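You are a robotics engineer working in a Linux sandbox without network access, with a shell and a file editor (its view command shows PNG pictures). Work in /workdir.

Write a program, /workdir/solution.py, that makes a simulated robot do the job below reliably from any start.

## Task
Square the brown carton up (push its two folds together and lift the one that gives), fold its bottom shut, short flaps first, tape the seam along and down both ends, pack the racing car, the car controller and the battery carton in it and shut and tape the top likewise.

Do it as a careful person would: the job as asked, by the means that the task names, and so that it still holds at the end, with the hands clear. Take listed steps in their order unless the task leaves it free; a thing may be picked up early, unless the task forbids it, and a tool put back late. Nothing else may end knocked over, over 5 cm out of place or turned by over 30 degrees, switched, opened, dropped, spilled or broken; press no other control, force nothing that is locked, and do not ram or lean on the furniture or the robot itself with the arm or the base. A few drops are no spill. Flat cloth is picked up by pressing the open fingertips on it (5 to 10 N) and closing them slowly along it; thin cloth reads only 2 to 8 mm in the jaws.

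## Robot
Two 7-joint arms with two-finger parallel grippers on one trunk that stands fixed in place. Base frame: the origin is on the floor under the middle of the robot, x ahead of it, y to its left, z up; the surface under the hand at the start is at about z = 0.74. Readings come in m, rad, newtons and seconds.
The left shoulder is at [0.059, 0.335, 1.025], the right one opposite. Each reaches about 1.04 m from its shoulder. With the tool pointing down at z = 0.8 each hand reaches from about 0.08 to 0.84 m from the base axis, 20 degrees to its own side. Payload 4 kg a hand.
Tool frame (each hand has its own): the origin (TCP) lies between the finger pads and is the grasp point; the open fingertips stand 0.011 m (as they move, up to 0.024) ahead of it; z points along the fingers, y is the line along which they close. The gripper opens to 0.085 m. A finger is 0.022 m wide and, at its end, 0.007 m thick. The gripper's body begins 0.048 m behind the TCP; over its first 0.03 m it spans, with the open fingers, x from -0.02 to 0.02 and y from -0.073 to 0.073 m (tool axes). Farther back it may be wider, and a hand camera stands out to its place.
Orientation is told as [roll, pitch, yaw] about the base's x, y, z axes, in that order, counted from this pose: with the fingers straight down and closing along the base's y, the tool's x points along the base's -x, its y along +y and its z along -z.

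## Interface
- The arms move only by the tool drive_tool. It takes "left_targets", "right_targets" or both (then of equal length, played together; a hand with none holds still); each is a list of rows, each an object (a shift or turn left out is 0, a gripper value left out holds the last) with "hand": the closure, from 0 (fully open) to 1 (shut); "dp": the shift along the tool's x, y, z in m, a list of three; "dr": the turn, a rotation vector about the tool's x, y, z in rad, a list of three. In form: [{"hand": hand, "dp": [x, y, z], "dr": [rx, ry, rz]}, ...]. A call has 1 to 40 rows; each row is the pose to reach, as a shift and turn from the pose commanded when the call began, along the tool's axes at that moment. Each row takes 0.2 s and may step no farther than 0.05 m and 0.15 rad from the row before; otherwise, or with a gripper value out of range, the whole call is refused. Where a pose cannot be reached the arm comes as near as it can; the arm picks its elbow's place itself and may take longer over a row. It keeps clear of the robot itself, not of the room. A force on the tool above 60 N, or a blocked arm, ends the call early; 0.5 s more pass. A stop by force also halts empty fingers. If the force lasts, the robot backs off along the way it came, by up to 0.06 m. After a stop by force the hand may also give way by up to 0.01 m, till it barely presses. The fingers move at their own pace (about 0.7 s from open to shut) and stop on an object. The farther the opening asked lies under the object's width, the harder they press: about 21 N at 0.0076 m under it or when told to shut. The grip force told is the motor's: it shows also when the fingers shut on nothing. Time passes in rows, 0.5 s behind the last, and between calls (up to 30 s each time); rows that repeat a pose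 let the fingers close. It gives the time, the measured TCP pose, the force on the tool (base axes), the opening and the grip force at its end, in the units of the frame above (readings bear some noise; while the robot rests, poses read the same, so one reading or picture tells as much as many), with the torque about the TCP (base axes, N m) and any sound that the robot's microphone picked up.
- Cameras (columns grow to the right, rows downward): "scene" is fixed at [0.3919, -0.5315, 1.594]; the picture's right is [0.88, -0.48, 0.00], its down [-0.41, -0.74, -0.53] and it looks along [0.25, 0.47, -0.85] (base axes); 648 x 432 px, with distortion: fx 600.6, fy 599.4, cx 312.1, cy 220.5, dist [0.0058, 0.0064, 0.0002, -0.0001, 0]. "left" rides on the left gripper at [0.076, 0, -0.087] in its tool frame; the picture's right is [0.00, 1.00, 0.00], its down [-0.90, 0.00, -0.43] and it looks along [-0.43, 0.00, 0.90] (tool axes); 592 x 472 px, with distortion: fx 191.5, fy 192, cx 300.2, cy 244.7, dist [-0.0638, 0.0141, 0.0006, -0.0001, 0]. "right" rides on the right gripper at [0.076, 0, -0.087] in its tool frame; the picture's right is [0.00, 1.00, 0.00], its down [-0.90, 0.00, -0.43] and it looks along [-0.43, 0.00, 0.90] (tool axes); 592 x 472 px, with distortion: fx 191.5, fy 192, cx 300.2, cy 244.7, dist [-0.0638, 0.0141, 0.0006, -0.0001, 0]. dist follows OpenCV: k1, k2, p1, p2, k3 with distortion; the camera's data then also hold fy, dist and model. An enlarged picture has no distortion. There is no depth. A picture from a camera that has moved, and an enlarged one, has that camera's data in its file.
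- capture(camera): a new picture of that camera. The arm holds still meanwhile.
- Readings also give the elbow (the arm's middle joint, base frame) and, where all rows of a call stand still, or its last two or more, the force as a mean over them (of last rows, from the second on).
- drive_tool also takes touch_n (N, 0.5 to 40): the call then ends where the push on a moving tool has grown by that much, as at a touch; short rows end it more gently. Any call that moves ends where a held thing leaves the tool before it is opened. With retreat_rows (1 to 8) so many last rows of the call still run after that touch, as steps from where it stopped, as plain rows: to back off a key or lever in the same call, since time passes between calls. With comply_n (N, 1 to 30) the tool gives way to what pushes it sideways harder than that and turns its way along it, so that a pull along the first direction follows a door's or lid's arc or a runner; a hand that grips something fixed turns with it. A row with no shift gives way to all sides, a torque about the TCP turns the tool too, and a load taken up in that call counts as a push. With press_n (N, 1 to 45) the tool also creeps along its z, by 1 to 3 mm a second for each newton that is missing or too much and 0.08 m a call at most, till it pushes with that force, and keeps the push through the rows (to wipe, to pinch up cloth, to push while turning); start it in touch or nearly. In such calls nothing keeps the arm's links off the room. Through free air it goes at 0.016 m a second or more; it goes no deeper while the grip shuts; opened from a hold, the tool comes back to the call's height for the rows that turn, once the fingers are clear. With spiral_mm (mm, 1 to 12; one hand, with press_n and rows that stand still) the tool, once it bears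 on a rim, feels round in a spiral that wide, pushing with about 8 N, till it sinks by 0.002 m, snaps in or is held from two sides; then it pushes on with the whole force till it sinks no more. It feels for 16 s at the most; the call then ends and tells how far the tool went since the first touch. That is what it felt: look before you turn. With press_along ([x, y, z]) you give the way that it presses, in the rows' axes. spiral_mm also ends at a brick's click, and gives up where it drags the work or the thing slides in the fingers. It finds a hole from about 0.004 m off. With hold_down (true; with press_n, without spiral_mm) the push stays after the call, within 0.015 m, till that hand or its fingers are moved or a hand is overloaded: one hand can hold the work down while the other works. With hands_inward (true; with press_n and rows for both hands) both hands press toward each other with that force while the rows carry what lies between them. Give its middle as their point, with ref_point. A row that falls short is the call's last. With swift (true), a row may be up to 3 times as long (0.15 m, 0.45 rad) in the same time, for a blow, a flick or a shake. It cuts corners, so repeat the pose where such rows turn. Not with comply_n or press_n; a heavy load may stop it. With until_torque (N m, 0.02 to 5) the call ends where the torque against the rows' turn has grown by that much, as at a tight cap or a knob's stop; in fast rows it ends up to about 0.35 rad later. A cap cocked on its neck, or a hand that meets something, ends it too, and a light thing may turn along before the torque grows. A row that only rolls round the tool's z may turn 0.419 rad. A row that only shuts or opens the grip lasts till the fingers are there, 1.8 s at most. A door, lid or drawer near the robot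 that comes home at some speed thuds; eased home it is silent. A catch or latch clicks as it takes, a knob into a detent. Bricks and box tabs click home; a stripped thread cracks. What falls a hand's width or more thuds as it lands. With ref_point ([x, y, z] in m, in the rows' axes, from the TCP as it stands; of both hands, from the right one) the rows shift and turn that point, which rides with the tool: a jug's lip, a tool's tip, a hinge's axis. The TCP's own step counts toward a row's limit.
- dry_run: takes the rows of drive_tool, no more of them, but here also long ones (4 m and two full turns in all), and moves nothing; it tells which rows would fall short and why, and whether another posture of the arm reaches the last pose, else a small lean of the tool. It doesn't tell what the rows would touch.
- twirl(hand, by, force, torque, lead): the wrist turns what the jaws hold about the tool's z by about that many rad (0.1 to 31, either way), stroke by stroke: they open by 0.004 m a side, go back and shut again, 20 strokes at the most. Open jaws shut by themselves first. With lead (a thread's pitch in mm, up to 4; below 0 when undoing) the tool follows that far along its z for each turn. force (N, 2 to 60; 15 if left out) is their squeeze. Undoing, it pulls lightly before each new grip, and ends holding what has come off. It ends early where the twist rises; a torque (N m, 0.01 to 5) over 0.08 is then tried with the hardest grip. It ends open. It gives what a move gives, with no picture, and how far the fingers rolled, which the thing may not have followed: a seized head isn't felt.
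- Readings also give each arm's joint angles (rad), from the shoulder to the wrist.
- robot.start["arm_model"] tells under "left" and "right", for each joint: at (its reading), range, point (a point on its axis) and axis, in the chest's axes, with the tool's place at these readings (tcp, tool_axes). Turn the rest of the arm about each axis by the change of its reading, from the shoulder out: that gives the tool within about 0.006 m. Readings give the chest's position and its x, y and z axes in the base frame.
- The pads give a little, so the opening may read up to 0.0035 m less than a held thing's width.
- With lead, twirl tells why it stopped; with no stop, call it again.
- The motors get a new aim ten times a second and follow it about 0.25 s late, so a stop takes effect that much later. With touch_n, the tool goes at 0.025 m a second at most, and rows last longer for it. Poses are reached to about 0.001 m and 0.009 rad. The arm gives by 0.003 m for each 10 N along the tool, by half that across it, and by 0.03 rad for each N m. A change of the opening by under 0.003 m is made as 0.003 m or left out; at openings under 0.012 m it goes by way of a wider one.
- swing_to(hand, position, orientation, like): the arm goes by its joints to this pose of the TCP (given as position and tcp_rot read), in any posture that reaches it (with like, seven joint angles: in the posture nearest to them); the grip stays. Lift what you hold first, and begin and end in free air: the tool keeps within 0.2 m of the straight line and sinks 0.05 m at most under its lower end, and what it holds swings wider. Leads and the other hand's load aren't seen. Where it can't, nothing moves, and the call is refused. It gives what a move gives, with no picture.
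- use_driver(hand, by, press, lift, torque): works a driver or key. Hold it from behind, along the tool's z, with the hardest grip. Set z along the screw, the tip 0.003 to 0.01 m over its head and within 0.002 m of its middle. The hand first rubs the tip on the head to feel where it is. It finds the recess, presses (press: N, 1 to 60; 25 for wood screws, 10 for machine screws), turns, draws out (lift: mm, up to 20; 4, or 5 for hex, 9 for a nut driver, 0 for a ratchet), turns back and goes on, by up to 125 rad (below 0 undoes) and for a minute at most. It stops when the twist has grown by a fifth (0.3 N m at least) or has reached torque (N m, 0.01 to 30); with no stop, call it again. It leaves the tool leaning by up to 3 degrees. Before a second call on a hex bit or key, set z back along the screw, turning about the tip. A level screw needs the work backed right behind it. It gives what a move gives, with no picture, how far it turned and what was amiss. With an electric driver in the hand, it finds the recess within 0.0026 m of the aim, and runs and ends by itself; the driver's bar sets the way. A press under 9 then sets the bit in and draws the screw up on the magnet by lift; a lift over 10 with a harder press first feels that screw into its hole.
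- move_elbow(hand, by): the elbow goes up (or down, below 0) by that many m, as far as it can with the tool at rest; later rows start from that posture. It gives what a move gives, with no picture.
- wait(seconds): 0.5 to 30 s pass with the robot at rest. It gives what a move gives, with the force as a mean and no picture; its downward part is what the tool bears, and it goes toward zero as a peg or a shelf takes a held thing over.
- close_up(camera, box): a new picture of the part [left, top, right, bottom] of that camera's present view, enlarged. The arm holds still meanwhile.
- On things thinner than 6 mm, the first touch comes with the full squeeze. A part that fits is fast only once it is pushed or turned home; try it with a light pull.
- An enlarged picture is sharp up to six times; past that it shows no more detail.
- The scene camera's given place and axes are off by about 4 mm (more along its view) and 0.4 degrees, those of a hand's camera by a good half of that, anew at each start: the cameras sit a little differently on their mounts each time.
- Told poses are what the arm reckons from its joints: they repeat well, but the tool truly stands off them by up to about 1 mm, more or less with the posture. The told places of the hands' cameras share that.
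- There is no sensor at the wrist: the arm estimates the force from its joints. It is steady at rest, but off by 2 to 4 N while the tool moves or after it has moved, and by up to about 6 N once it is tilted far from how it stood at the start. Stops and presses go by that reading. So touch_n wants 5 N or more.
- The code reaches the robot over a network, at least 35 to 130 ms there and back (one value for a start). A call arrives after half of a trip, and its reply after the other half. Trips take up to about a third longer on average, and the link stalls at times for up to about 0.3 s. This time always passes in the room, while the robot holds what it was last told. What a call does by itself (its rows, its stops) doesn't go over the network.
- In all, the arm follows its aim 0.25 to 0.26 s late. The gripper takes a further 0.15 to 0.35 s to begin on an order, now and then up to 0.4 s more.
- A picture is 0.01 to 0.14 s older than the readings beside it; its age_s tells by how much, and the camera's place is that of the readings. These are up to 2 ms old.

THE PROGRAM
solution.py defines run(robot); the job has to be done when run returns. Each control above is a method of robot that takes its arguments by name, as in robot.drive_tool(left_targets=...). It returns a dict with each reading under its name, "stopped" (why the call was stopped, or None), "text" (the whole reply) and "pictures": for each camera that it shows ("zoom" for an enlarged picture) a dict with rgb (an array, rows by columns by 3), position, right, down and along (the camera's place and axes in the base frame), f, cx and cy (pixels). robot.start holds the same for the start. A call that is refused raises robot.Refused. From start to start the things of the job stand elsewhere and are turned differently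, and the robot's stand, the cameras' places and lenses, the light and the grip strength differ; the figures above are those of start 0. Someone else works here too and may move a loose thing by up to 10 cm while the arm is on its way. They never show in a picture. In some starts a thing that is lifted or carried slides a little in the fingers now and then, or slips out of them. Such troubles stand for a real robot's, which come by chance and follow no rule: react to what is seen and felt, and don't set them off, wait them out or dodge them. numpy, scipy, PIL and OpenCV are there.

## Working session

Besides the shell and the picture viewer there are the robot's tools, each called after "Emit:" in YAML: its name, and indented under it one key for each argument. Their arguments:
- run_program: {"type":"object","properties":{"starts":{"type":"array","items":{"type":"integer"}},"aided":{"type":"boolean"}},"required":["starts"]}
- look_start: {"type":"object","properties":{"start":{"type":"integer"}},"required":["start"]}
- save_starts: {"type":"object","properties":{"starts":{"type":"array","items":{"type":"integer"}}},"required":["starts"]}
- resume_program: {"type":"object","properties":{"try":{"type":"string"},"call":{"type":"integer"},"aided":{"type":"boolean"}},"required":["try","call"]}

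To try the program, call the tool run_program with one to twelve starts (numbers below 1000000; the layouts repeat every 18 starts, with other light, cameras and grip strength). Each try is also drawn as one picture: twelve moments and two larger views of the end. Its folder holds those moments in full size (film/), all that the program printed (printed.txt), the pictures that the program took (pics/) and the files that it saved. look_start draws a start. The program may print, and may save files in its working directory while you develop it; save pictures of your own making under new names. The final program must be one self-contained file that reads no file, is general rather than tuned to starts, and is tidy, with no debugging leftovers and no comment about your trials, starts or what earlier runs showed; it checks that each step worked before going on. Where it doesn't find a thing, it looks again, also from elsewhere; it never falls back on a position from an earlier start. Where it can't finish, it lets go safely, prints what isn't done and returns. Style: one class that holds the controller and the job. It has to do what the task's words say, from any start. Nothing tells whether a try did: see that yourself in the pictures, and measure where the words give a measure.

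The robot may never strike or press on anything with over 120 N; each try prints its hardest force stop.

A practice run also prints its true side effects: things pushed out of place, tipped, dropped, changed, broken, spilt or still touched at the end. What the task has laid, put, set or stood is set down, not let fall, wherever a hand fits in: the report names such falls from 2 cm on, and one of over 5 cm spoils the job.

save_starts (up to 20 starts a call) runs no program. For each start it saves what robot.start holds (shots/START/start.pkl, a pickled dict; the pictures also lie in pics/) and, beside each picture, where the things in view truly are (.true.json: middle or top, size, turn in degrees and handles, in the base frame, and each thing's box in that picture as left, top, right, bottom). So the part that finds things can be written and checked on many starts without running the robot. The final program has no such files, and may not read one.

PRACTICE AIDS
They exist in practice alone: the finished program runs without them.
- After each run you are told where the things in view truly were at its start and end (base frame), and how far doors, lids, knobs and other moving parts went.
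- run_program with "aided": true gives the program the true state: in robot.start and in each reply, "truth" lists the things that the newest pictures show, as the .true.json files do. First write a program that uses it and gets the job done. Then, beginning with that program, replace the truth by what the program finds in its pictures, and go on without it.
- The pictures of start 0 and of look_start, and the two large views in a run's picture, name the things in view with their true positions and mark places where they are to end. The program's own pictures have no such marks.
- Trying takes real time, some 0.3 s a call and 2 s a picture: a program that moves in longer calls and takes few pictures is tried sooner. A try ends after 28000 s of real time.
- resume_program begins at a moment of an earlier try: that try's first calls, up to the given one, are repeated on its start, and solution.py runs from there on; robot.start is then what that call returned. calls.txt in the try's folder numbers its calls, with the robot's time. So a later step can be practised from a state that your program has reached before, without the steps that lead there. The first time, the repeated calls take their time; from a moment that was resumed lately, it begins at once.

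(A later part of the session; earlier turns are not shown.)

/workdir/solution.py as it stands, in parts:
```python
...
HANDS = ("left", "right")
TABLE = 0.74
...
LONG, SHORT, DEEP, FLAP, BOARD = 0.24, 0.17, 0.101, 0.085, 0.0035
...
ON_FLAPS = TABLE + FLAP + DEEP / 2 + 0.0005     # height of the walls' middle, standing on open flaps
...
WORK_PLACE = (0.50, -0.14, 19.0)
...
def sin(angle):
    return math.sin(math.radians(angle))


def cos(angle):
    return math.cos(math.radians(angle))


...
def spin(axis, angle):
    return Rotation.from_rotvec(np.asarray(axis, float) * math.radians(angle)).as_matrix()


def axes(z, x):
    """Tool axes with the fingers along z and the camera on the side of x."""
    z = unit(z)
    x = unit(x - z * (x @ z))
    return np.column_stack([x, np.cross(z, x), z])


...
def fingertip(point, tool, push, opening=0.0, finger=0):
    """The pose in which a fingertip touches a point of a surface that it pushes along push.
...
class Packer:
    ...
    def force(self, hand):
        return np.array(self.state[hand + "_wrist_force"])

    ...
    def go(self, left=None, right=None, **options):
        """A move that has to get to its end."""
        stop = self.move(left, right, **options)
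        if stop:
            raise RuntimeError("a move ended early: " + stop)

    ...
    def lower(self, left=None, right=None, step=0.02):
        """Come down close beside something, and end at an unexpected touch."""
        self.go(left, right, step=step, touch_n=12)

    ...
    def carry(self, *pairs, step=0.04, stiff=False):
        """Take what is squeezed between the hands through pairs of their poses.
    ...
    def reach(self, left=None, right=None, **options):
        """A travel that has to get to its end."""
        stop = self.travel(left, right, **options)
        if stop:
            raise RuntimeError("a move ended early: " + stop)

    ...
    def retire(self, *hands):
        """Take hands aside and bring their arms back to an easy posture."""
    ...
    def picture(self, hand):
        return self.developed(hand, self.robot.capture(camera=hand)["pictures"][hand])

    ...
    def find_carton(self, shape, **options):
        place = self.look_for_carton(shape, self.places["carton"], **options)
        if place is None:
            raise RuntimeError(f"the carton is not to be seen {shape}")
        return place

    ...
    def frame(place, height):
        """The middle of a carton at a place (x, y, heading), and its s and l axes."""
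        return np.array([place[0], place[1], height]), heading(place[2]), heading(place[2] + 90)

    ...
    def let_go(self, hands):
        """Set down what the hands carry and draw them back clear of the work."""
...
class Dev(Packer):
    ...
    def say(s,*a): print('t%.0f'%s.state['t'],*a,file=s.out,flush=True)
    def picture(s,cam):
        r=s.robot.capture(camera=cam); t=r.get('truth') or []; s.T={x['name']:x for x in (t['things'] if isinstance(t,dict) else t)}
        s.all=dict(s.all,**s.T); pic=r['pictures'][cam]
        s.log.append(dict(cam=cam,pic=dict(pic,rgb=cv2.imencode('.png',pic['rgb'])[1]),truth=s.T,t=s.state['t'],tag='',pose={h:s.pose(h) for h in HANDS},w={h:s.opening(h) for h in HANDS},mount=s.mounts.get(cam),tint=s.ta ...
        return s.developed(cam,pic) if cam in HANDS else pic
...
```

```bash
cd /workdir; cat src/c_look.py src/c_sight.py
```

```text
    # ------------------------------------------------------------------ pictures

    def picture(self, hand):
        return self.developed(hand, self.robot.capture(camera=hand)["pictures"][hand])

    def developed(self, hand, raw):
        """A hand's picture with the part that is clear of the fingers, and with its tints.

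        The tints are the logarithms of red over green, of green over blue and of the brightness,
        less those of the table.
        """
        picture = self.mounted(raw, self.mounts[hand])
        logs = np.log(cv2.GaussianBlur(raw["rgb"].astype(np.float32), (0, 0), 0.7) + 6)
        picture["tints"] = np.dstack([logs[..., 0] - logs[..., 1], logs[..., 1] - logs[..., 2], logs.mean(axis=2)])
        rows, columns = np.indices(logs.shape[:2])
        aside, down = np.abs(columns - raw["cx"]) / raw["f"], (rows - raw["cy"]) / raw["f"]
        gap = 4 * self.opening(hand)
        picture["clear"] = down < np.where(aside < gap - 0.03, 0.5, 0.085 + 0.3 * gap + 0.65 * (aside - gap - 0.12).clip(0))
        if hand not in self.table_tints:
            tints, seen = self.plan(picture, (0.55, -0.05, 0), TABLE, (0.25, 0.6), 0.01)
            tints = tints[seen & (tints[..., 1] > 0.15)]
            redness = tints[:, 0] - tints[:, 1]
            self.table_tints[hand] = np.median(tints[redness <= np.percentile(redness, 60)], axis=0)
        picture["tints"] -= self.table_tints[hand]
        return picture

    @staticmethod
    def mounted(picture, mount):
        """A picture with its camera's place put right by a shift and a turn in the camera's axes."""
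        turn = np.column_stack([picture["right"], picture["down"], picture["along"]])
        return dict(picture, eye=picture["position"] + turn @ mount[:3],
                    turn=turn @ Rotation.from_rotvec(mount[3:]).as_matrix())

    def calibrate(self, hand, pictures):
        """Learn how a camera sits on its mount from two pictures from one point, half a turn apart."""
        eye, half, step = pictures[0]["eye"], (0.24, 0.44), 0.002
        plans = [self.plan(picture, (*eye[:2], 0), TABLE, half, step) for picture in pictures]
        details = [tints[..., 2] - cv2.GaussianBlur(tints[..., 2], (0, 0), 5) for tints, _ in plans]
        first, second = ((128 + 127 * np.tanh(4 * detail)).astype(np.uint8) for detail in details)
        both = cv2.erode((plans[0][1] & plans[1][1]).astype(np.uint8), np.ones((25, 25)))
        spots = cv2.goodFeaturesToTrack(first, 200, 0.01, 10, mask=both, blockSize=7)
        if spots is None:
            return False
        moved, tracked, _ = cv2.calcOpticalFlowPyrLK(first, second, spots, None, maxLevel=2)
        corner = np.array([eye[0] - half[0], eye[1] - half[1], TABLE])
        pixels = [self.project(picture, corner + step * cells[tracked == 1] @ [Y, X])
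                  for picture, cells in zip(pictures, (spots, moved))]

        def misfit(mount):
            one, other = (self.mounted(picture, mount) for picture in pictures)
            offsets = self.project(other, self.cast(one, pixels[0], TABLE)) - pixels[1]
            return np.r_[2 * offsets.ravel(), mount / usual]

        usual = np.repeat([0.0025, 0.005], 3)
        result = least_squares(misfit, np.zeros(6), x_scale=usual, loss="soft_l1", bounds=(-4 * usual, 4 * usual))
        result = least_squares(misfit, result.x, x_scale=usual, loss="cauchy", bounds=(-4 * usual, 4 * usual))
        agreeing = np.sum(np.linalg.norm(result.fun[:-6].reshape(-1, 2), axis=1) < 1.5)
        self.note("mount %s %s %d of %d" % (hand, result.x * 1e3, agreeing, len(pixels[0])))
        if agreeing >= 20:
            self.mounts[hand] = result.x
        return agreeing >= 20

    @staticmethod
    def project(picture, points):
        local = (points - picture["eye"]) @ picture["turn"]
        flat = local[..., :2] / np.maximum(local[..., 2:], 0.001)
        radius = (flat ** 2).sum(axis=-1, keepdims=True)
        bent = flat * (1 + picture["dist"][0] * radius + picture["dist"][1] * radius ** 2)
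        return bent * [picture["f"], picture["fy"]] + [picture["cx"], picture["cy"]]

    @staticmethod
    def cast(picture, pixels, height):
        """The points at a height that pixels show."""
        lens = np.array([[picture["f"], 0, picture["cx"]], [0, picture["fy"], picture["cy"]], [0, 0, 1]])
        flat = cv2.undistortPoints(pixels.reshape(-1, 1, 2).astype(float), lens, np.array(picture["dist"]))[:, 0]
        rays = np.column_stack([flat, np.ones(len(flat))]) @ picture["turn"].T
        return picture["eye"] + rays * (picture["eye"][2] - height) / np.maximum(-rays[:, 2:], 0.01)

    def sample(self, picture, points):
        """The tints on a grid of points, and whether they are in view."""
        pixels = self.project(picture, points).clip(-9, 9999).astype(np.float32)
        return (cv2.remap(picture["tints"], pixels, None, cv2.INTER_LINEAR, borderMode=cv2.BORDER_REPLICATE),
                cv2.remap(picture["clear"].astype(np.uint8), pixels, None, cv2.INTER_NEAREST) > 0)

    def plan(self, picture, place, height, half, step):
        """Samples of a level plane round a place, with rows along its s and columns along its l."""
        middle, s, l = self.frame(place, height)
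        along, across = (step * np.arange(-round(size / step), round(size / step) + 1) for size in half)
        return self.sample(picture, middle + along[:, None, None] * s + across[:, None] * l)

    # ------------------------------------------------------------------ finding things by their outline

    def blobs(self, picture, name, height, least, most):
        """Convex outlines, as pixels and as points at a height, of a thing's colour with an area within limits.

        The glossy battery carton is also tried together with the glare next to it.
        """
        masks, outlines = [self.coloured(picture["tints"], name)], []
        right, left = SIDES["left" if name in GOODS else "right"]
        if name == "battery carton":
            grey = cv2.cvtColor(picture["rgb"], cv2.COLOR_RGB2GRAY)
            masks.append(masks[0] | (grey > 1.35 * cv2.medianBlur(grey, 75)))
        for mask in masks:
            mask = cv2.morphologyEx((mask & picture["clear"]).astype(np.uint8), cv2.MORPH_CLOSE, np.ones((3, 3)))
            outlines += cv2.findContours(mask, cv2.RETR_EXTERNAL, cv2.CHAIN_APPROX_NONE)[0]
        for hull in (cv2.convexHull(outline)[:, 0] for outline in outlines if len(outline) > 20):
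            outline = np.vstack([np.linspace(corner, after, round(math.dist(corner, after)), endpoint=False)
                                 for corner, after in zip(hull, np.roll(hull, -1, axis=0))])
            points = self.cast(picture, outline, height)[:, :2].astype(np.float32)
            middle = points.mean(axis=0)
            if least < cv2.contourArea(points) < most and 0.15 < middle[0] < 1.0 and right < middle[1] < left:
                yield outline, points

    def overhang(self, picture, outline, body):
        """How far, in pixels, the points of an outline lie outside the silhouette of a convex body."""
        points = self.project(picture, body)
        hull = points[cv2.convexHull(points.astype(np.float32), returnPoints=False).ravel()]
        sides = np.roll(hull, -1, axis=0) - hull
        normals = sides[:, ::-1] * [1, -1] / np.linalg.norm(sides, axis=1)[:, None]
        return (outline @ normals.T - (hull * normals).sum(axis=1)).max(axis=1)

    def fit(self, picture, parts, place):
        """The place on the table where bodies best fill their outlines, and the mean misfit."""
        def misfit(values):
            origin, turn = np.array([values[0], values[1], TABLE]), spin(Z, values[2])
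            return np.concatenate([self.overhang(picture, outline, origin + body @ turn.T) for outline, body in parts])

        result = least_squares(misfit, place, x_scale=[0.001, 0.001, 1], loss="soft_l1", max_nfev=30)
        distance = np.linalg.norm(picture["eye"] - [*result.x[:2], TABLE])
        return tuple(result.x), np.abs(result.fun).mean() * distance / picture["f"]

    @staticmethod
    def coloured(tints, name):
        """Where a picture's tints are those of a thing."""
        red, yellow, bright = np.moveaxis(tints, -1, 0)
        if name == "racing car":
            return (red < -0.35) & (bright > -1.7)
        if name == "car controller":
            return (red + yellow < -0.28) & (red > -0.3) & (bright > -0.5)
        if name == "battery carton":
            return ((yellow > 0.25) | ((red - yellow > 0.35) & (red > 0.1))) & (bright > -1.0)
        return (red - yellow > 0.52) & (red > 0.2)

    def see_good(self, picture, name):
        """The place of one of the goods with its length, width and height as it lies, or None."""
        red, yellow, _ = np.moveaxis(picture["tints"], 2, 0)
        length, width, height = GOODS[name]["size"]
        boxy, found = name == "battery carton", []
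        ways = [((length, width, height), 0), ((length, height, width), 0.0008)] + [((height, width, length), 0.0008)] * boxy
        for outline, points in self.blobs(picture, name, TABLE + height / 2, 0.6 * length * width, 5 * length * width):
            inside = cv2.fillPoly(np.zeros(red.shape, np.uint8), [outline.astype(np.int32)], 1)
            round_it = (cv2.dilate(inside, np.ones((9, 9))) > cv2.dilate(inside, np.ones((5, 5)))) & picture["clear"]
            on_table = np.sum(np.abs(yellow[round_it]) < 0.22) > 0.55 * round_it.sum()
            striped = np.mean(red[inside > 0] > 0.2) > 0.04 and np.mean(yellow[inside > 0] > 0.25) > 0.12
            if on_table and (striped or not boxy):
                middle, sides, angle = cv2.minAreaRect(points)
                for (size, doubt), turn in product(ways, (0, 90) if boxy else [90 * (sides[1] > sides[0])]):
                    place, misfit = self.fit(picture, [(outline, good_body(size, boxy))], (*middle, angle + turn))
                    found.append((misfit + doubt, (*place[:2], wrap(place[2], 180), size)))
        misfit, place = min(found, default=(1, None))
        self.misfit = misfit
        return place if misfit < GOODS[name]["fit"] + self.leeway else None

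    def see_gun(self, picture):
        """The place of the tape gun and what it lies on (side plate, hub or edge), or None."""
        found = []
        blobs = self.blobs(picture, "gun", TABLE + 0.05, 0.001, 0.008)
        for (hub, hub_points), (handle, handle_points) in permutations(blobs, 2):
            line = hub_points.mean(axis=0) - handle_points.mean(axis=0)
            if 0.07 < np.linalg.norm(line) < 0.17:
                angle = bearing(line) - 12
                guess = hub_points.mean(axis=0) - (spin(Z, angle) @ GUN_HUB)[:2]
                parts = [(hub, HUB_BODY + GUN_HEIGHT * Z), (handle, HANDLE_BODY + GUN_HEIGHT * Z)]
                found.append(self.fit(picture, parts, (*guess, angle))[::-1])
        misfit, place = min(found, default=(1, None))
        self.misfit = misfit
        return (*place, "plate") if misfit < 0.0045 else self.see_toppled_gun(picture)

    def see_toppled_gun(self, picture):
        """The same from its handle alone: a red bar with the tape roll or the pale plate at one end."""
        found = []
        for _, points in self.blobs(picture, "gun", TABLE + GUN_HEIGHT, 0.0015, 0.007):
            middle, sides, angle = cv2.minAreaRect(points)
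            for turn in (0, 180) if 0.085 < max(sides) < 0.17 and max(sides) > 2.2 * min(sides) else ():
                turn += angle + 90 * (sides[1] > sides[0])
                origin = np.r_[middle, 0] - spin(Z, turn) @ (HANDLE_END + max(sides) / 2 * X)
                roll = origin + spin(Z, turn) @ [GUN_HUB[0], HANDLE_END[1], 0]
                tints, seen = self.plan(picture, (*roll[:2], turn), TABLE + 0.06, (0.05, 0.085), 0.003)
                red, yellow, _ = np.moveaxis(tints * seen[..., None], 2, 0)
                share = np.mean(red > 0.15) + np.mean(red + yellow < -0.3) / 2
                rim = ((red > 0.2) & (yellow > 0.3)).mean(axis=0)
                band = np.convolve(rim, np.ones(15) / 15, "same")
                on_edge = band.max() > 0.5
                origin += on_edge * 0.003 * (band.argmax() - len(band) // 2) * heading(turn + 90)
                self.slit = round(share, 2), round(band.max(), 2), band.argmax() - len(band) // 2
                found.append((share, (*origin[:2], turn, "edge" if on_edge else "hub")))
        share, place = max(found, default=(0, None))
        return place if share > 0.2 else None

    def lies_at(self, picture, name, place):
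        """Whether what shows of the gun or of one of the goods lies within its outline at a place."""
        if name in GOODS:
            body = good_body(place[3], True)
        else:
            body = (HUB_BODY if place[3] == "plate" else HANDLE_BODY) + GUN_HEIGHT * Z
        body = [place[0], place[1], TABLE] + body @ spin(Z, place[2]).T
        scale = np.linalg.norm(picture["eye"] - body.mean(axis=0)) / picture["f"]
        misses = [np.percentile(self.overhang(picture, outline, body), 95) * scale
                  for outline, _ in self.blobs(picture, name, body[:, 2].mean(), 0.0012, 0.03)]
        self.note("hover %s" % np.round(np.array(misses) * 1e3, 1))
        return min(misses, default=1) < 0.006

    def see_gun_in_hand(self, picture):
        """How far the handle has slid lengthwise and crosswise between the pads and has turned, or None."""
        mask = cv2.morphologyEx(self.coloured(picture["tints"], "gun").astype(np.uint8), cv2.MORPH_OPEN, np.ones((5, 5)))
        outlines = cv2.findContours(mask, cv2.RETR_EXTERNAL, cv2.CHAIN_APPROX_NONE)[0]
        hub = max(outlines, key=cv2.contourArea, default=None)
        if hub is None or cv2.contourArea(hub) < 4000:
            return None
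        hull, (position, tool) = cv2.convexHull(hub), self.pose("right")
        outline = np.array([pixel for pixel in hub[:, 0].tolist()
                            if cv2.pointPolygonTest(hull, pixel, True) < 1.2 and pixel[1] > 1], float)

        def misfit(slip):
            origin, turn = gun_in_hand(slip)
            return self.overhang(picture, outline, position + (origin + slip[3] * Y + HUB_BODY @ turn.T) @ tool.T)

        result = least_squares(misfit, np.zeros(4), x_scale=[0.001, 0.001, 1, 0.001], loss="soft_l1", max_nfev=60)
        self.misfit = np.median(np.abs(result.fun))
        return result.x[:3] if np.median(np.abs(result.fun)) < 2 else None

    def see_tape(self, picture, seam, end):
        """Whether tape covers one half of a seam and runs on down the wall at that end.

        Glare may hide it on a stretch of the top.
        """
        top, s, l = seam
        run = np.r_[np.arange(-END, -0.006, 0.002), np.arange(0.012, 0.04, 0.001)][:, None, None]
        across = np.array([-0.046, -0.038, -0.014, -0.007, 0.007, 0.014, 0.038, 0.046])[:, None]
        tints, _ = self.sample(picture, top + end * (END + run.clip(None, 0)) * s - run.clip(0) * Z + across * l)
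        tape = np.median(tints[:, 2:6], axis=1)
        darker = (tape - np.median(tints[:, [0, 1, 6, 7]], axis=1)) @ (X + Y)
        glossy = tape[:, 2] - tints[:, [1, 6], 2].max(axis=1)
        self.taped = np.array([np.median(part) for part in np.array_split(darker, 9)])
        shows = [np.median(part) > 0.15 for part in np.array_split(np.maximum(darker, glossy), 9)]
        return sum(shows[:6]) >= 2 and all(shows[6:])

    def see_packed(self, picture, place):
        """The names of the goods that show on the floor of the open carton."""
        tints, _ = self.plan(picture, place, TABLE + 0.035, (LONG / 2 - 0.008, SHORT / 2 - 0.008), 0.002)
        tints = tints - np.median(tints, axis=(0, 1))
        masks = {name: self.coloured(tints, name) for name in GOODS}
        masks["battery carton"] &= tints[..., 2] > 0.1      # the shaded walls have its tint too
        self.note("packed %s" % [round(masks[n].sum() * 0.002 ** 2 / np.prod(GOODS[n]["size"][:2]), 2) for n in GOODS])
        return [name for name in GOODS if masks[name].sum() * 0.002 ** 2 > 0.25 * np.prod(GOODS[name]["size"][:2])]

    # ------------------------------------------------------------------ finding the carton by its top edges

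    def edges(self, picture, place, height, half, step):
        """The strength of edges across s and across l on a level plane, and where it is in view."""
        tints, seen = self.plan(picture, place, height, half, step)
        tints = np.dstack([7 * tints[..., 0] - 3 * tints[..., 1], tints[..., 2]])
        seen = cv2.erode(seen.astype(np.uint8), np.ones((5, 5))) > 0
        sharp, long = max(0.6, 0.0012 / step), 0.008 / step
        slopes = [np.gradient(cv2.GaussianBlur(tints, (0, 0), sigmaX=x, sigmaY=y), axis=axis)
                  for axis, (x, y) in enumerate([(long, sharp), (sharp, long)])]
        return [np.linalg.norm(slope, axis=2) * seen * 0.003 / step for slope in slopes], seen

    def search_top(self, picture, guess, height, size, spread):
        """The place near a guess where the four edges of a level rectangle show best.

        The wider the spread of headings, the farther from the guess it is sought.
        """
        step, span, best = 0.003, round(np.interp(spread, [6, 16, 50], [5, 45, 70])), (0, guess)
        a, b = (round(side / 2 / step) for side in size)
        for angle in guess[2] + np.arange(-spread, spread + 1, 2):
            place = (*guess[:2], angle)
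            strengths, seen = self.edges(picture, place, height, ((a + span) * step, (b + span) * step), step)
            ends, sides = (cv2.blur(np.where(seen, cv2.dilate(np.minimum(strength / 0.14, 1), np.ones((2, 2))), 0.4), box)
                           for strength, box in zip(strengths, [(2 * b, 1), (1, 2 * a)]))
            n = 2 * span + 1
            scores = np.array([ends[:n, b:b + n], ends[-n:, b:b + n], sides[a:a + n, :n], sides[a:a + n, -n:]])
            score = scores.mean(axis=0) + 0.5 * scores.min(axis=0)
            i, j = np.unravel_index(score.argmax(), score.shape)
            middle, s, l = self.frame(place, 0)
            best = max(best, (score[i, j], (*(middle + step * ((i - span) * s + (j - span) * l))[:2], angle)))
        self.score = best[0]
        return best[1]

    def refine_top(self, picture, place, height, size):
        """A rectangle's place fitted to its edges, and whether they bear it out."""
        step, half = 0.001, np.round(np.array(size) * 500).astype(int)
        for window in (9, 6):
            strengths, _ = self.edges(picture, place, height, (half + 15) * step, step)
            rows, offsets, sides = [], [], []
            for axis, sign in product((0, 1), (-1, 1)):
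                strength = np.moveaxis(strengths[axis], axis, 0)
                line = half[axis] + 15 + sign * half[axis]
                for at in np.linspace(-0.85, 0.85, 12) * half[1 - axis]:
                    profile = strength[line - window:line + window + 1, half[1 - axis] + 15 + round(at)]
                    if profile.max() > 0.09:
                        weights = np.maximum(profile - 0.5 * profile.max(), 0)
                        offsets.append(weights @ np.arange(-window, window + 1) / weights.sum())
                        rows.append([1 - axis, axis, math.radians(at) * (2 * axis - 1), sign * half[axis] / 100])
                        sides.append(2 * axis + (sign > 0))
            if len(rows) < 12:
                return place, False
            rows = np.array(rows)
            fit = least_squares(lambda x: np.r_[rows @ x - offsets, 0.3 * x[3]], np.zeros(4), loss="cauchy")
            middle, s, l = self.frame(place, 0)
            place = (*(middle + step * (fit.x[0] * s + fit.x[1] * l))[:2], place[2] + fit.x[2])
        support = np.sort(np.bincount(sides, np.abs(fit.fun[:-1]) < 3.5, 4))
        self.support, self.scale = support, fit.x[3]
        return place, support[1] >= 6 and support.sum() >= 30 and abs(fit.x[3]) < 4

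    def see_carton(self, picture, shape, guess, spread):
        """The carton's likeliest place in a shape, and whether it is sure.

        The heading of the flat one leads from its long wall to its short one; the slits show which is which.
        """
        height, size = SHAPES[shape]
        place, sure = self.refine_top(picture, self.search_top(picture, guess, height, size, spread), height, size)
        if shape != "flat":
            return place, sure
        bright = self.plan(picture, place, height, (0.05, 0.125), 0.001)[0][..., 2]
        profile = np.hstack([bright[:, :60], bright[:, -60:]]).mean(axis=1)
        behind, ahead = (np.median(part) - part.min() for part in (profile[:31], profile[-31:]))
        self.slit = behind, ahead
        return (*place[:2], wrap(place[2] + 180 * (behind > ahead))), sure and abs(ahead - behind) > 0.08

    # ------------------------------------------------------------------ looking for things

    def survey(self):
        """Look down on the table with both hands, turn them round and look again."""
        self.retire(*HANDS)
        for shift in (0, -0.06):
            views = {hand: [] for hand in HANDS}
            for camera in (-X, X):
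                self.reach(*[self.view(hand, np.array([0.53 + shift, y, TABLE]), 0.41, camera)
                             for hand, y in zip(HANDS, (0.10, -0.34))], jaws={"left": 0, "right": 0})
                for hand in HANDS:
                    views[hand].append(self.picture(hand))
            if all([self.calibrate(hand, views[hand]) for hand in HANDS]):
                break
        for name in GOODS:
            self.places[name] = self.see_good(views["left"][1], name) or self.see_good(views["left"][0], name)
        self.places["tape gun"] = self.see_gun(views["right"][0]) or self.see_gun(views["right"][1])
        self.retire("right")

    def find(self, name):
        """The place of the gun or of one of the goods: sought where it was, beside that, then all over."""
        hand, see = ("left", partial(self.see_good, name=name)) if name in GOODS else ("right", self.see_gun)
        close, other = (0.33, "right") if name in GOODS else (0.37, "left")

        def look(spot, distance):
            pose = self.view(hand, np.array([*spot[:2], TABLE + 0.03]), distance, X)
            if math.dist(pose[0][:2], self.goal[other][0][:2]) < HAND_ROOM:
                return None
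            self.reach(**{hand: pose}, jaws={hand: 0})
            return see(self.picture(hand))

        last = self.places.get(name)
        spots = [np.add(last[:2], shift) for shift in ((-0.02, 0), (-0.08, 0.08), (0.06, -0.08))] if last else []
        for count, spot in enumerate(spots + LOOKOUTS[hand]):
            place = look(spot, close if count < len(spots) else 0.4)
            if place:
                if math.dist(place[:2], spot) > 0.06:
                    place = look((place[0] - 0.02, place[1]), close) or place
                self.places[name] = place
                return place
        self.leeway = 0.002
        raise RuntimeError(f"the {name} is not to be seen")

    def look_for_carton(self, shape, guess, spread=16, held=False):
        """The carton's place if it has a given shape, else None.

        Edges at another height can pass for its outline, but seem to move when seen from a second point.
        A hand that holds it hides one end, so a held carton is first sought only close to where it was.
        """
        def look(eye, camera, near, spread):
            self.reach(right=self.view("right", eye, min(0.41, 1.24 - height), camera), jaws={"right": 0})
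            return self.see_carton(self.picture("right"), shape, near, spread)

        height, aimed = SHAPES[shape][0], guess
        for count, spread in enumerate((6, 6, 6, 16, 16) if held else (spread, spread, 90, 90, 90)):
            middle, s, l = self.frame(aimed, height)
            along, camera = (math.copysign(1, axis @ heading(60)) * axis for axis in (s, l))
            camera *= -1 if count in (2, 4) else 1
            eye = middle + (0.05 * held + 0.04 * (count > 2)) * s
            place, sure = look(eye, camera, aimed, spread)
            if sure and (count > 1 or self.near(place, aimed, 0.05, 20)):
                if held or self.near(look(eye - 0.05 * along + 0.035 * camera, camera, place, 16)[0], place, 0.008, 3):
                    self.places["carton"] = place
                    return place
            aimed = place if sure or (shape == "flat" and count < 2) else guess
        return None

    def find_carton(self, shape, **options):
        place = self.look_for_carton(shape, self.places["carton"], **options)
        if place is None:
            raise RuntimeError(f"the carton is not to be seen {shape}")
        return place

    def goods_inside(self, carton):
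        """The goods that show in the open carton, from above or, against glare, from its right."""
        middle, _, l = self.frame(carton, SHAPES["open"][0])
        seen = []
        for aside in (0, 0.15):
            self.reach(right=self.view("right", middle - aside * l, 0.31, l))
            seen += self.see_packed(self.picture("right"), carton)
        return seen

    def is_taped(self, seam):
        """Look at both ends of a seam, from a second point where the first shows no tape."""
        top, s, l = seam
        for hand, end in zip(HANDS, (-1, 1)):
            for out, up in ((0.21, 0.15), (0.23, 0.2)):
                poses = {other: self.aside(other) for other in HANDS}
                poses[hand] = self.view(hand, top + end * out * s - 0.02 * l, up, -l)
                self.reach(**poses, jaws={hand: 0})
                if self.see_tape(self.picture(hand), seam, end):
                    break
            else:
                return False
        return True

    def take(self, hand, name, choose):
        """Close a hand on a thing, after a last look that it still lies where it was found.

        choose(place) gives the hand's pose, the width to be gripped and the pose to end in.
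        """
        margin, self.misses = 0.016 if self.misses else 0.03, self.misses + 1
        place, confirmed = self.find(name), False
        for _ in range(5):
            pose, width, end = choose(place)
            above = self.raised(hand, pose, 0.2 if name in GOODS else 0.25)
            self.reach(**{hand: above}, jaws={hand: min(width + margin, JAWS)})
            self.go(**{hand: shifted(pose, 0.065 * Z)})
            if self.lies_at(self.picture(hand), name, place) or confirmed:
                break
            self.go(**{hand: above})
            seen = self.find(name)
            place, confirmed = seen, self.near(seen, place, 0.007, 7)
        else:
            raise RuntimeError(f"the {name} does not stay in its place")
        self.lower(**{hand: pose})
        self.grip(hand, 0)
        self.note("took")
        if abs(self.opening(hand) - width) > 0.007:
            raise RuntimeError(f"the fingers have not closed on the {name}")
        self.loads[hand], self.trail, self.misses = (name, self.opening(hand)), [pose], 0
        return place, pose, end
```

```bash
cd /workdir; cat src/dev.py; cat src/mkx.sh; cat dev/walls.py; cat dev/vf.py
```

```text
import pickle,traceback,time
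np.set_printoptions(precision=1, suppress=True, linewidth=170)
def _err(p,t,per=180): return 'None' if p is None else '?' if t is None else str(np.array([(p[0]-t[0])*1e3,(p[1]-t[1])*1e3,wrap(p[2]-t[2],per)]))
def _fmt(p): return 'None' if p is None else '%.3f %.3f %.0f'%tuple(p[:3])
class Dev(Packer):
    log=[]; moves=[]; heard_log=[]; T={}; all={}; out=open('dev.txt','w'); misfit=score=scale=0; support=slit=taped=''
    def say(s,*a): print('t%.0f'%s.state['t'],*a,file=s.out,flush=True)
    def picture(s,cam):
        r=s.robot.capture(camera=cam); t=r.get('truth') or []; s.T={x['name']:x for x in (t['things'] if isinstance(t,dict) else t)}
        s.all=dict(s.all,**s.T); pic=r['pictures'][cam]
        s.log.append(dict(cam=cam,pic=dict(pic,rgb=cv2.imencode('.png',pic['rgb'])[1]),truth=s.T,t=s.state['t'],tag='',pose={h:s.pose(h) for h in HANDS},w={h:s.opening(h) for h in HANDS},mount=s.mounts.get(cam),tint=s.table_tints.get(cam),places=dict(s.places),slip=s.gun_slip))
        return s.developed(cam,pic) if cam in HANDS else pic
    def note(s,tag):
        s.say('  ',tag,'L',s.force('left'),'R',s.force('right'),'w %.1f %.1f'%(s.opening('left')*1e3,s.opening('right')*1e3),' '.join(x[7:] for x in s.heard_log)); s.heard_log.clear()
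    def drive(s,rows,jaws,options):
        stop=Packer.drive(s,rows,jaws,options); s.heard_log+=[l for l in s.state['text'].split('\n') if l.startswith('heard')]
        where=[(f.name,f.lineno) for f in traceback.extract_stack() if f.name in vars(Packer) and f.name not in ('drive','move','go','reach','travel','lift','grip','lower','carry')][-1:]
        s.moves.append(dict(t=s.state['t'],rows=rows,q={h:s.joints(h) for h in HANDS},F={h:s.force(h) for h in HANDS},pose={h:s.pose(h) for h in HANDS},w={h:s.opening(h) for h in HANDS},stop=stop,text=s.state['text'],where=where))
        if stop: s.say('  STOP',where,stop[:150 if 'held' not in stop else 45])
        return stop
    def xy(s,n): t=s.T.get(n); return t and (t['centre'][0],t['centre'][1],t['yaw'])
    def tag(s,x): s.log[-1]['tag']=x; return '#%d'%(len(s.log)-1)
    def see_good(s,picture,name):
        p=Packer.see_good(s,picture,name); s.say('see',s.tag(name),name,_fmt(p),'err',_err(p,s.xy(name)),'mis %.1f'%(s.misfit*1e3),'' if p is None or p[3]==GOODS[name]['size'] else p[3]); return p
    def see_gun(s,picture):
        p=Packer.see_gun(s,picture); s.say('see',s.tag('gun'),'gun',_fmt(p),'err',_err(p,s.xy('red tape gun')),'mis %.1f'%(s.misfit*1e3)); return p
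    def lies_at(s,picture,name,place):
        r=Packer.lies_at(s,picture,name,place); s.say('hover',s.tag('hover '+name),name,r,'err',_err(place,s.xy(name if name in GOODS else 'red tape gun'))); return r
    def see_gun_in_hand(s,picture):
        r=Packer.see_gun_in_hand(s,picture); g=s.T.get('red tape gun'); p,R=s.pose('right'); tr=''
        if g and r is not None:
            c=R.T@(np.array(g['centre'])-p); o,G=gun_in_hand(r-(r if s.gun_seat is None else s.gun_seat)); u=unit(R.T@(np.array(g['centre'])-g['handles'][0]))
            tr='err %s true beta %.1f'%((o-c)*1e3,math.degrees(math.atan2(u[2],u[0]))-16)
        s.say('inhand',s.tag('inhand'),None if r is None else r*[1e3,1e3,1],'mis %.1f'%s.misfit,tr); return r
    def see_tape(s,picture,seam,end):
        r=Packer.see_tape(s,picture,seam,end); s.log[-1]['seam']=seam,end; s.say('tape',s.tag('tape'),end,r,np.round(s.taped*100)); return r
    def see_packed(s,picture,place):
        r=Packer.see_packed(s,picture,place); s.tag('packed'); return r
    def true_carton(s,shape):
        t=s.T.get('brown carton back wall'); A=np.array; s.th=s.cz=0
        if t is None: return None
        if shape=='flat':
            ax=t['axis']; d=unit([ax[1],-ax[0],0]); c=A(t['pivot'])+0.205*d; return (c[0],c[1],bearing(d))
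        a=unit(t['axis']); P=A(t['pivot']); v=A(t['centre'])-P
        d=Rotation.from_rotvec(a*0.00175/0.12).as_matrix()@unit(v-a*(v@a)); th=180-t['now']
        u=-cos(th)*d+sin(th)*np.cross(d,a); C=P+0.12*d-0.085*u; s.th=th; s.cz=C[2]
        return (C[0],C[1],bearing(d))
    def see_carton(s,picture,shape,guess,spread):
        s.slit=''; p,sure=Packer.see_carton(s,picture,shape,guess,spread); s.log[-1]['guess']=guess,spread
        s.say('see',s.tag(shape),shape,_fmt(p),sure,'err',_err(p,s.true_carton(shape),360 if shape=='flat' else 180),'sc %.2f'%s.score,s.support,'%.1f'%s.scale,np.round(s.slit,2).tolist() if shape=='flat' else 'wall %.0f z %.3f'%(s.th,s.cz),
              ' '.join('%s%s=%.0f'%(n.split()[2][0],n.split()[3][0],t['now']) for n,t in sorted(s.T.items()) if 'flap' in n and abs(t['now'])>1.5 and abs(t['now']-90)>1.5))
        return p,sure
    def attempt(s,step,tries,hands=HANDS):
        def wrapped():
            s.say('STEP',getattr(step,'func',step).__name__)
            try: step()
            except (RuntimeError,s.robot.Refused) as e:
                s.say('TROUBLE',e,[(f.name,f.lineno) for f in traceback.extract_tb(e.__traceback__)][1:-1]); print('t%.0f'%s.state['t'],end=' '); s.picture('scene'); s.tag('trouble'); raise
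        return Packer.attempt(s,wrapped,min(tries,s.tries),hands)
    tries=10
    def steps(s): return Packer.steps(s)[FIRST:LAST]
def run(robot):
    s=Dev(robot)
    try:
        for k,v in SET.items(): setattr(s,k,v)
        s.do_job(); print('t%.0f'%s.state['t'])
    finally:
        pickle.dump(s.log,open('log.pkl','wb')); pickle.dump(s.moves,open('moves.pkl','wb'))
#!/bin/bash
cd /workdir; cat src/[a-g]_*.py src/dev.py src/$1.py > solution.py; echo "$2" >> solution.py
import sys; sys.path.insert(0,'/workdir/dev')
from util import *
def wallpic(f,place,zmid,end):
    p=load(f); a=math.radians(place[2]); s=np.array([math.cos(a),math.sin(a),0]); l=np.array([-s[1],s[0],0])
    o=np.array([place[0],place[1],zmid])+end*0.12175*s-0.07*l+0.065*np.array([0,0,1.])
    im=ortho(p,o,l,np.array([0,0,-1.]),280,260,0.0005); im=np.clip(im*(170/np.percentile(im[40:220],90)),0,255).astype(np.uint8)
    for k in range(0,110,10): y=int((0.065-0.05225+k/1000)/0.0005); cv2.line(im,(0,y),(14 if k%50 else 28,y),(255,255,255),1)
    return im
if __name__=='__main__':
    P='runs/%s/pics/'%sys.argv[1]; out=[]
    for a in sys.argv[2:]:
        n,x,y,h,z,e=a.split(','); out.append(wallpic(P+n+'.png',(float(x),float(y),float(h)),float(z),int(e)))
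    Image.fromarray(np.hstack(out)).save('tmp/m.png')
# vf.py RUNPREFIX : goods inside and rectified tape (whole seam and both end walls) of final-build runs -> tmp/m.png
from off import *
import os
rows=[]
for d in [d for a in sys.argv[1:] for d in sorted(glob.glob('/workdir/runs/'+a+'*'))]:
    r=os.path.basename(d); o=Off(r); o.quiet=True; o.setup()
    names=sorted(o.names('left')+o.names('right')); pos={n:np.array(json.load(open(o.dir+n+'.json'))['position']) for n in names}
    near=[i for i,n in enumerate(names) if 'left' in n and pos[n][0]<0.36 and -0.3<pos[n][1]<-0.15 and pos[n][2]<1.16]
    near=[i for i in near if i-1 not in near]
    cells=[]
    def strip(i,shape):
        place,sure=o.see_carton(o.pic(names[i-1]),shape,WORK_PLACE,16); top,S,l=o.frame(place,SHAPES[shape][0]); parts=[]
        j=next(k for k in range(i,len(names)) if 'right' in names[k])
        for n,end in ((names[j-1],-1),(names[j],1)):
            pic=o.pic(n); run=np.arange(-END,0.10,0.001)[:,None,None]; ac=np.arange(-0.04,0.04,0.001)[:,None]
            px=o.project(pic,top+end*(END+run.clip(None,0))*S-run.clip(0)*Z+ac*l).astype(np.float32)
            im=cv2.remap(pic['rgb'],px,None,cv2.INTER_CUBIC).astype(float); e=int(END*1000)
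            for a in (slice(0,e),slice(e+4,None)): im[a]*=150/np.median(im[a])
            im=im.clip(0,255).astype(np.uint8)
            for k in range(0,101,20): cv2.line(im,(0,e+k),(6,e+k),(0,255,0),1)
            parts.append(im[::-1] if end<0 else im)
        return np.ascontiguousarray(np.vstack(parts).transpose(1,0,2))
    hov=max(i for i,n in enumerate(names) if 'left' in n and pos[n][1]>0.1)
    try:
        b=strip(max(i for i in near if i<hov),'bottom up'); t=strip(near[-1],'shut')
        pic=o.pic(names[hov+2]); m,S,l=o.frame(WORK_PLACE,TABLE+0.035)
        a=np.arange(-0.15,0.15,0.00135)[:,None]; c=np.arange(0.108,-0.108,-0.00135)[:160,None,None]
        g=cv2.remap(pic['rgb'],o.project(pic,m+a*S+c*l).astype(np.float32),None,cv2.INTER_CUBIC); g=np.clip(g*(110/np.median(g)),0,255).astype(np.uint8)
        im=np.hstack([g,np.vstack([b,t])[:160]]); cv2.putText(im,r[9:],(2,14),0,0.5,(0,255,255),2); rows.append(np.pad(im,((0,4),(0,6),(0,0))))
    except Exception as e: print(r,'failed',repr(e))
while len(rows)%2: rows.append(rows[0]*0)
Image.fromarray(np.vstack([np.hstack(rows[i:i+2]) for i in range(0,len(rows),2)])).save('/workdir/tmp/m.png')
```

```bash
cd /workdir; cat > src/x10.py <<'EOF'

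def _wall(s):
    s.picture('scene'); T=s.T
    return [round(T[n]['now'],1) for n in T if 'wall' in n][:1]
def _try(s,place,OFF,OPEN,GAP):
    middle, a, l = s.frame(place, TABLE + (SHORT + BOARD) / 2)
    there = np.array([WORK_PLACE[0], WORK_PLACE[1], ON_FLAPS]) - middle
    def hands(gap, shift, angle=0):
        poses = []
        for side in (1, -1):
            tool = axes(-side * cos(18) * a - sin(18) * l, -l)
            point, _ = fingertip(OFF * Z + side * (LONG / 2 + BOARD + gap) * a, tool, -side * a, OPEN)
            poses.append((middle + shift + spin(a, angle) @ point, spin(a, angle) @ tool))
        return poses
    out=[_wall(s)]
    s.reach(*hands(0.06, 0.16 * Z), jaws={"left": OPEN, "right": OPEN})
    s.lower(*hands(0.035, 0 * Z))
    s.go(*hands(GAP, 0 * Z), step=0.007)
    F=(s.force('left')-s.force('right'))@a/2
    out.append(_wall(s))
    s.carry(hands(GAP, 0.09 * Z), step=0.02)
    out.append(_wall(s))
    way=[hands(GAP, 0.09 * Z + share * (there - 0.048 * Z), 90 * share) for share in np.linspace(0, 1, 19)]
    s.say('VAR',OFF,OPEN,GAP,'F %.1f'%F,out)
    for part in (way[:7],way[7:13],way[13:],way[::-1]):
        s.carry(*part); out.append(_wall(s)); s.say('   ',out[-1],'F %.1f'%((s.force('left')-s.force('right'))@a/2))
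    s.carry(hands(GAP, 0.001 * Z), step=0.008)
    s.go(*hands(0.03, 0*Z), step=0.007)
    s.go(*hands(0.09, 0.2 * Z))
    out.append(_wall(s))
    print('VAR',OFF,OPEN,GAP,'F %.1f'%F,[o[0] if o else None for o in out])
def _stand(s):
    for v in VARS:
        s.retire(*HANDS)
        place=s.find_carton('lying')
        try: _try(s,place,*v)
        except RuntimeError as e: print('VAR',v,'E',e); s.let_go(HANDS)
Dev.stand_carton=_stand
EOF
bash src/mkx.sh x10 'FIRST,LAST,SET=0,3,dict(); VARS=[(0.028,0.06,-0.012),(0.028,0.08,-0.012),(0.028,0.06,-0.008),(0.012,0.08,-0.010),(0.028,0.06,-0.012)]'; tail -3 solution.py
```

```text
        except RuntimeError as e: print('VAR',v,'E',e); s.let_go(HANDS)
Dev.stand_carton=_stand
FIRST,LAST,SET=0,3,dict(); VARS=[(0.028,0.06,-0.012),(0.028,0.08,-0.012),(0.028,0.06,-0.008),(0.012,0.08,-0.010),(0.028,0.06,-0.012)]
```

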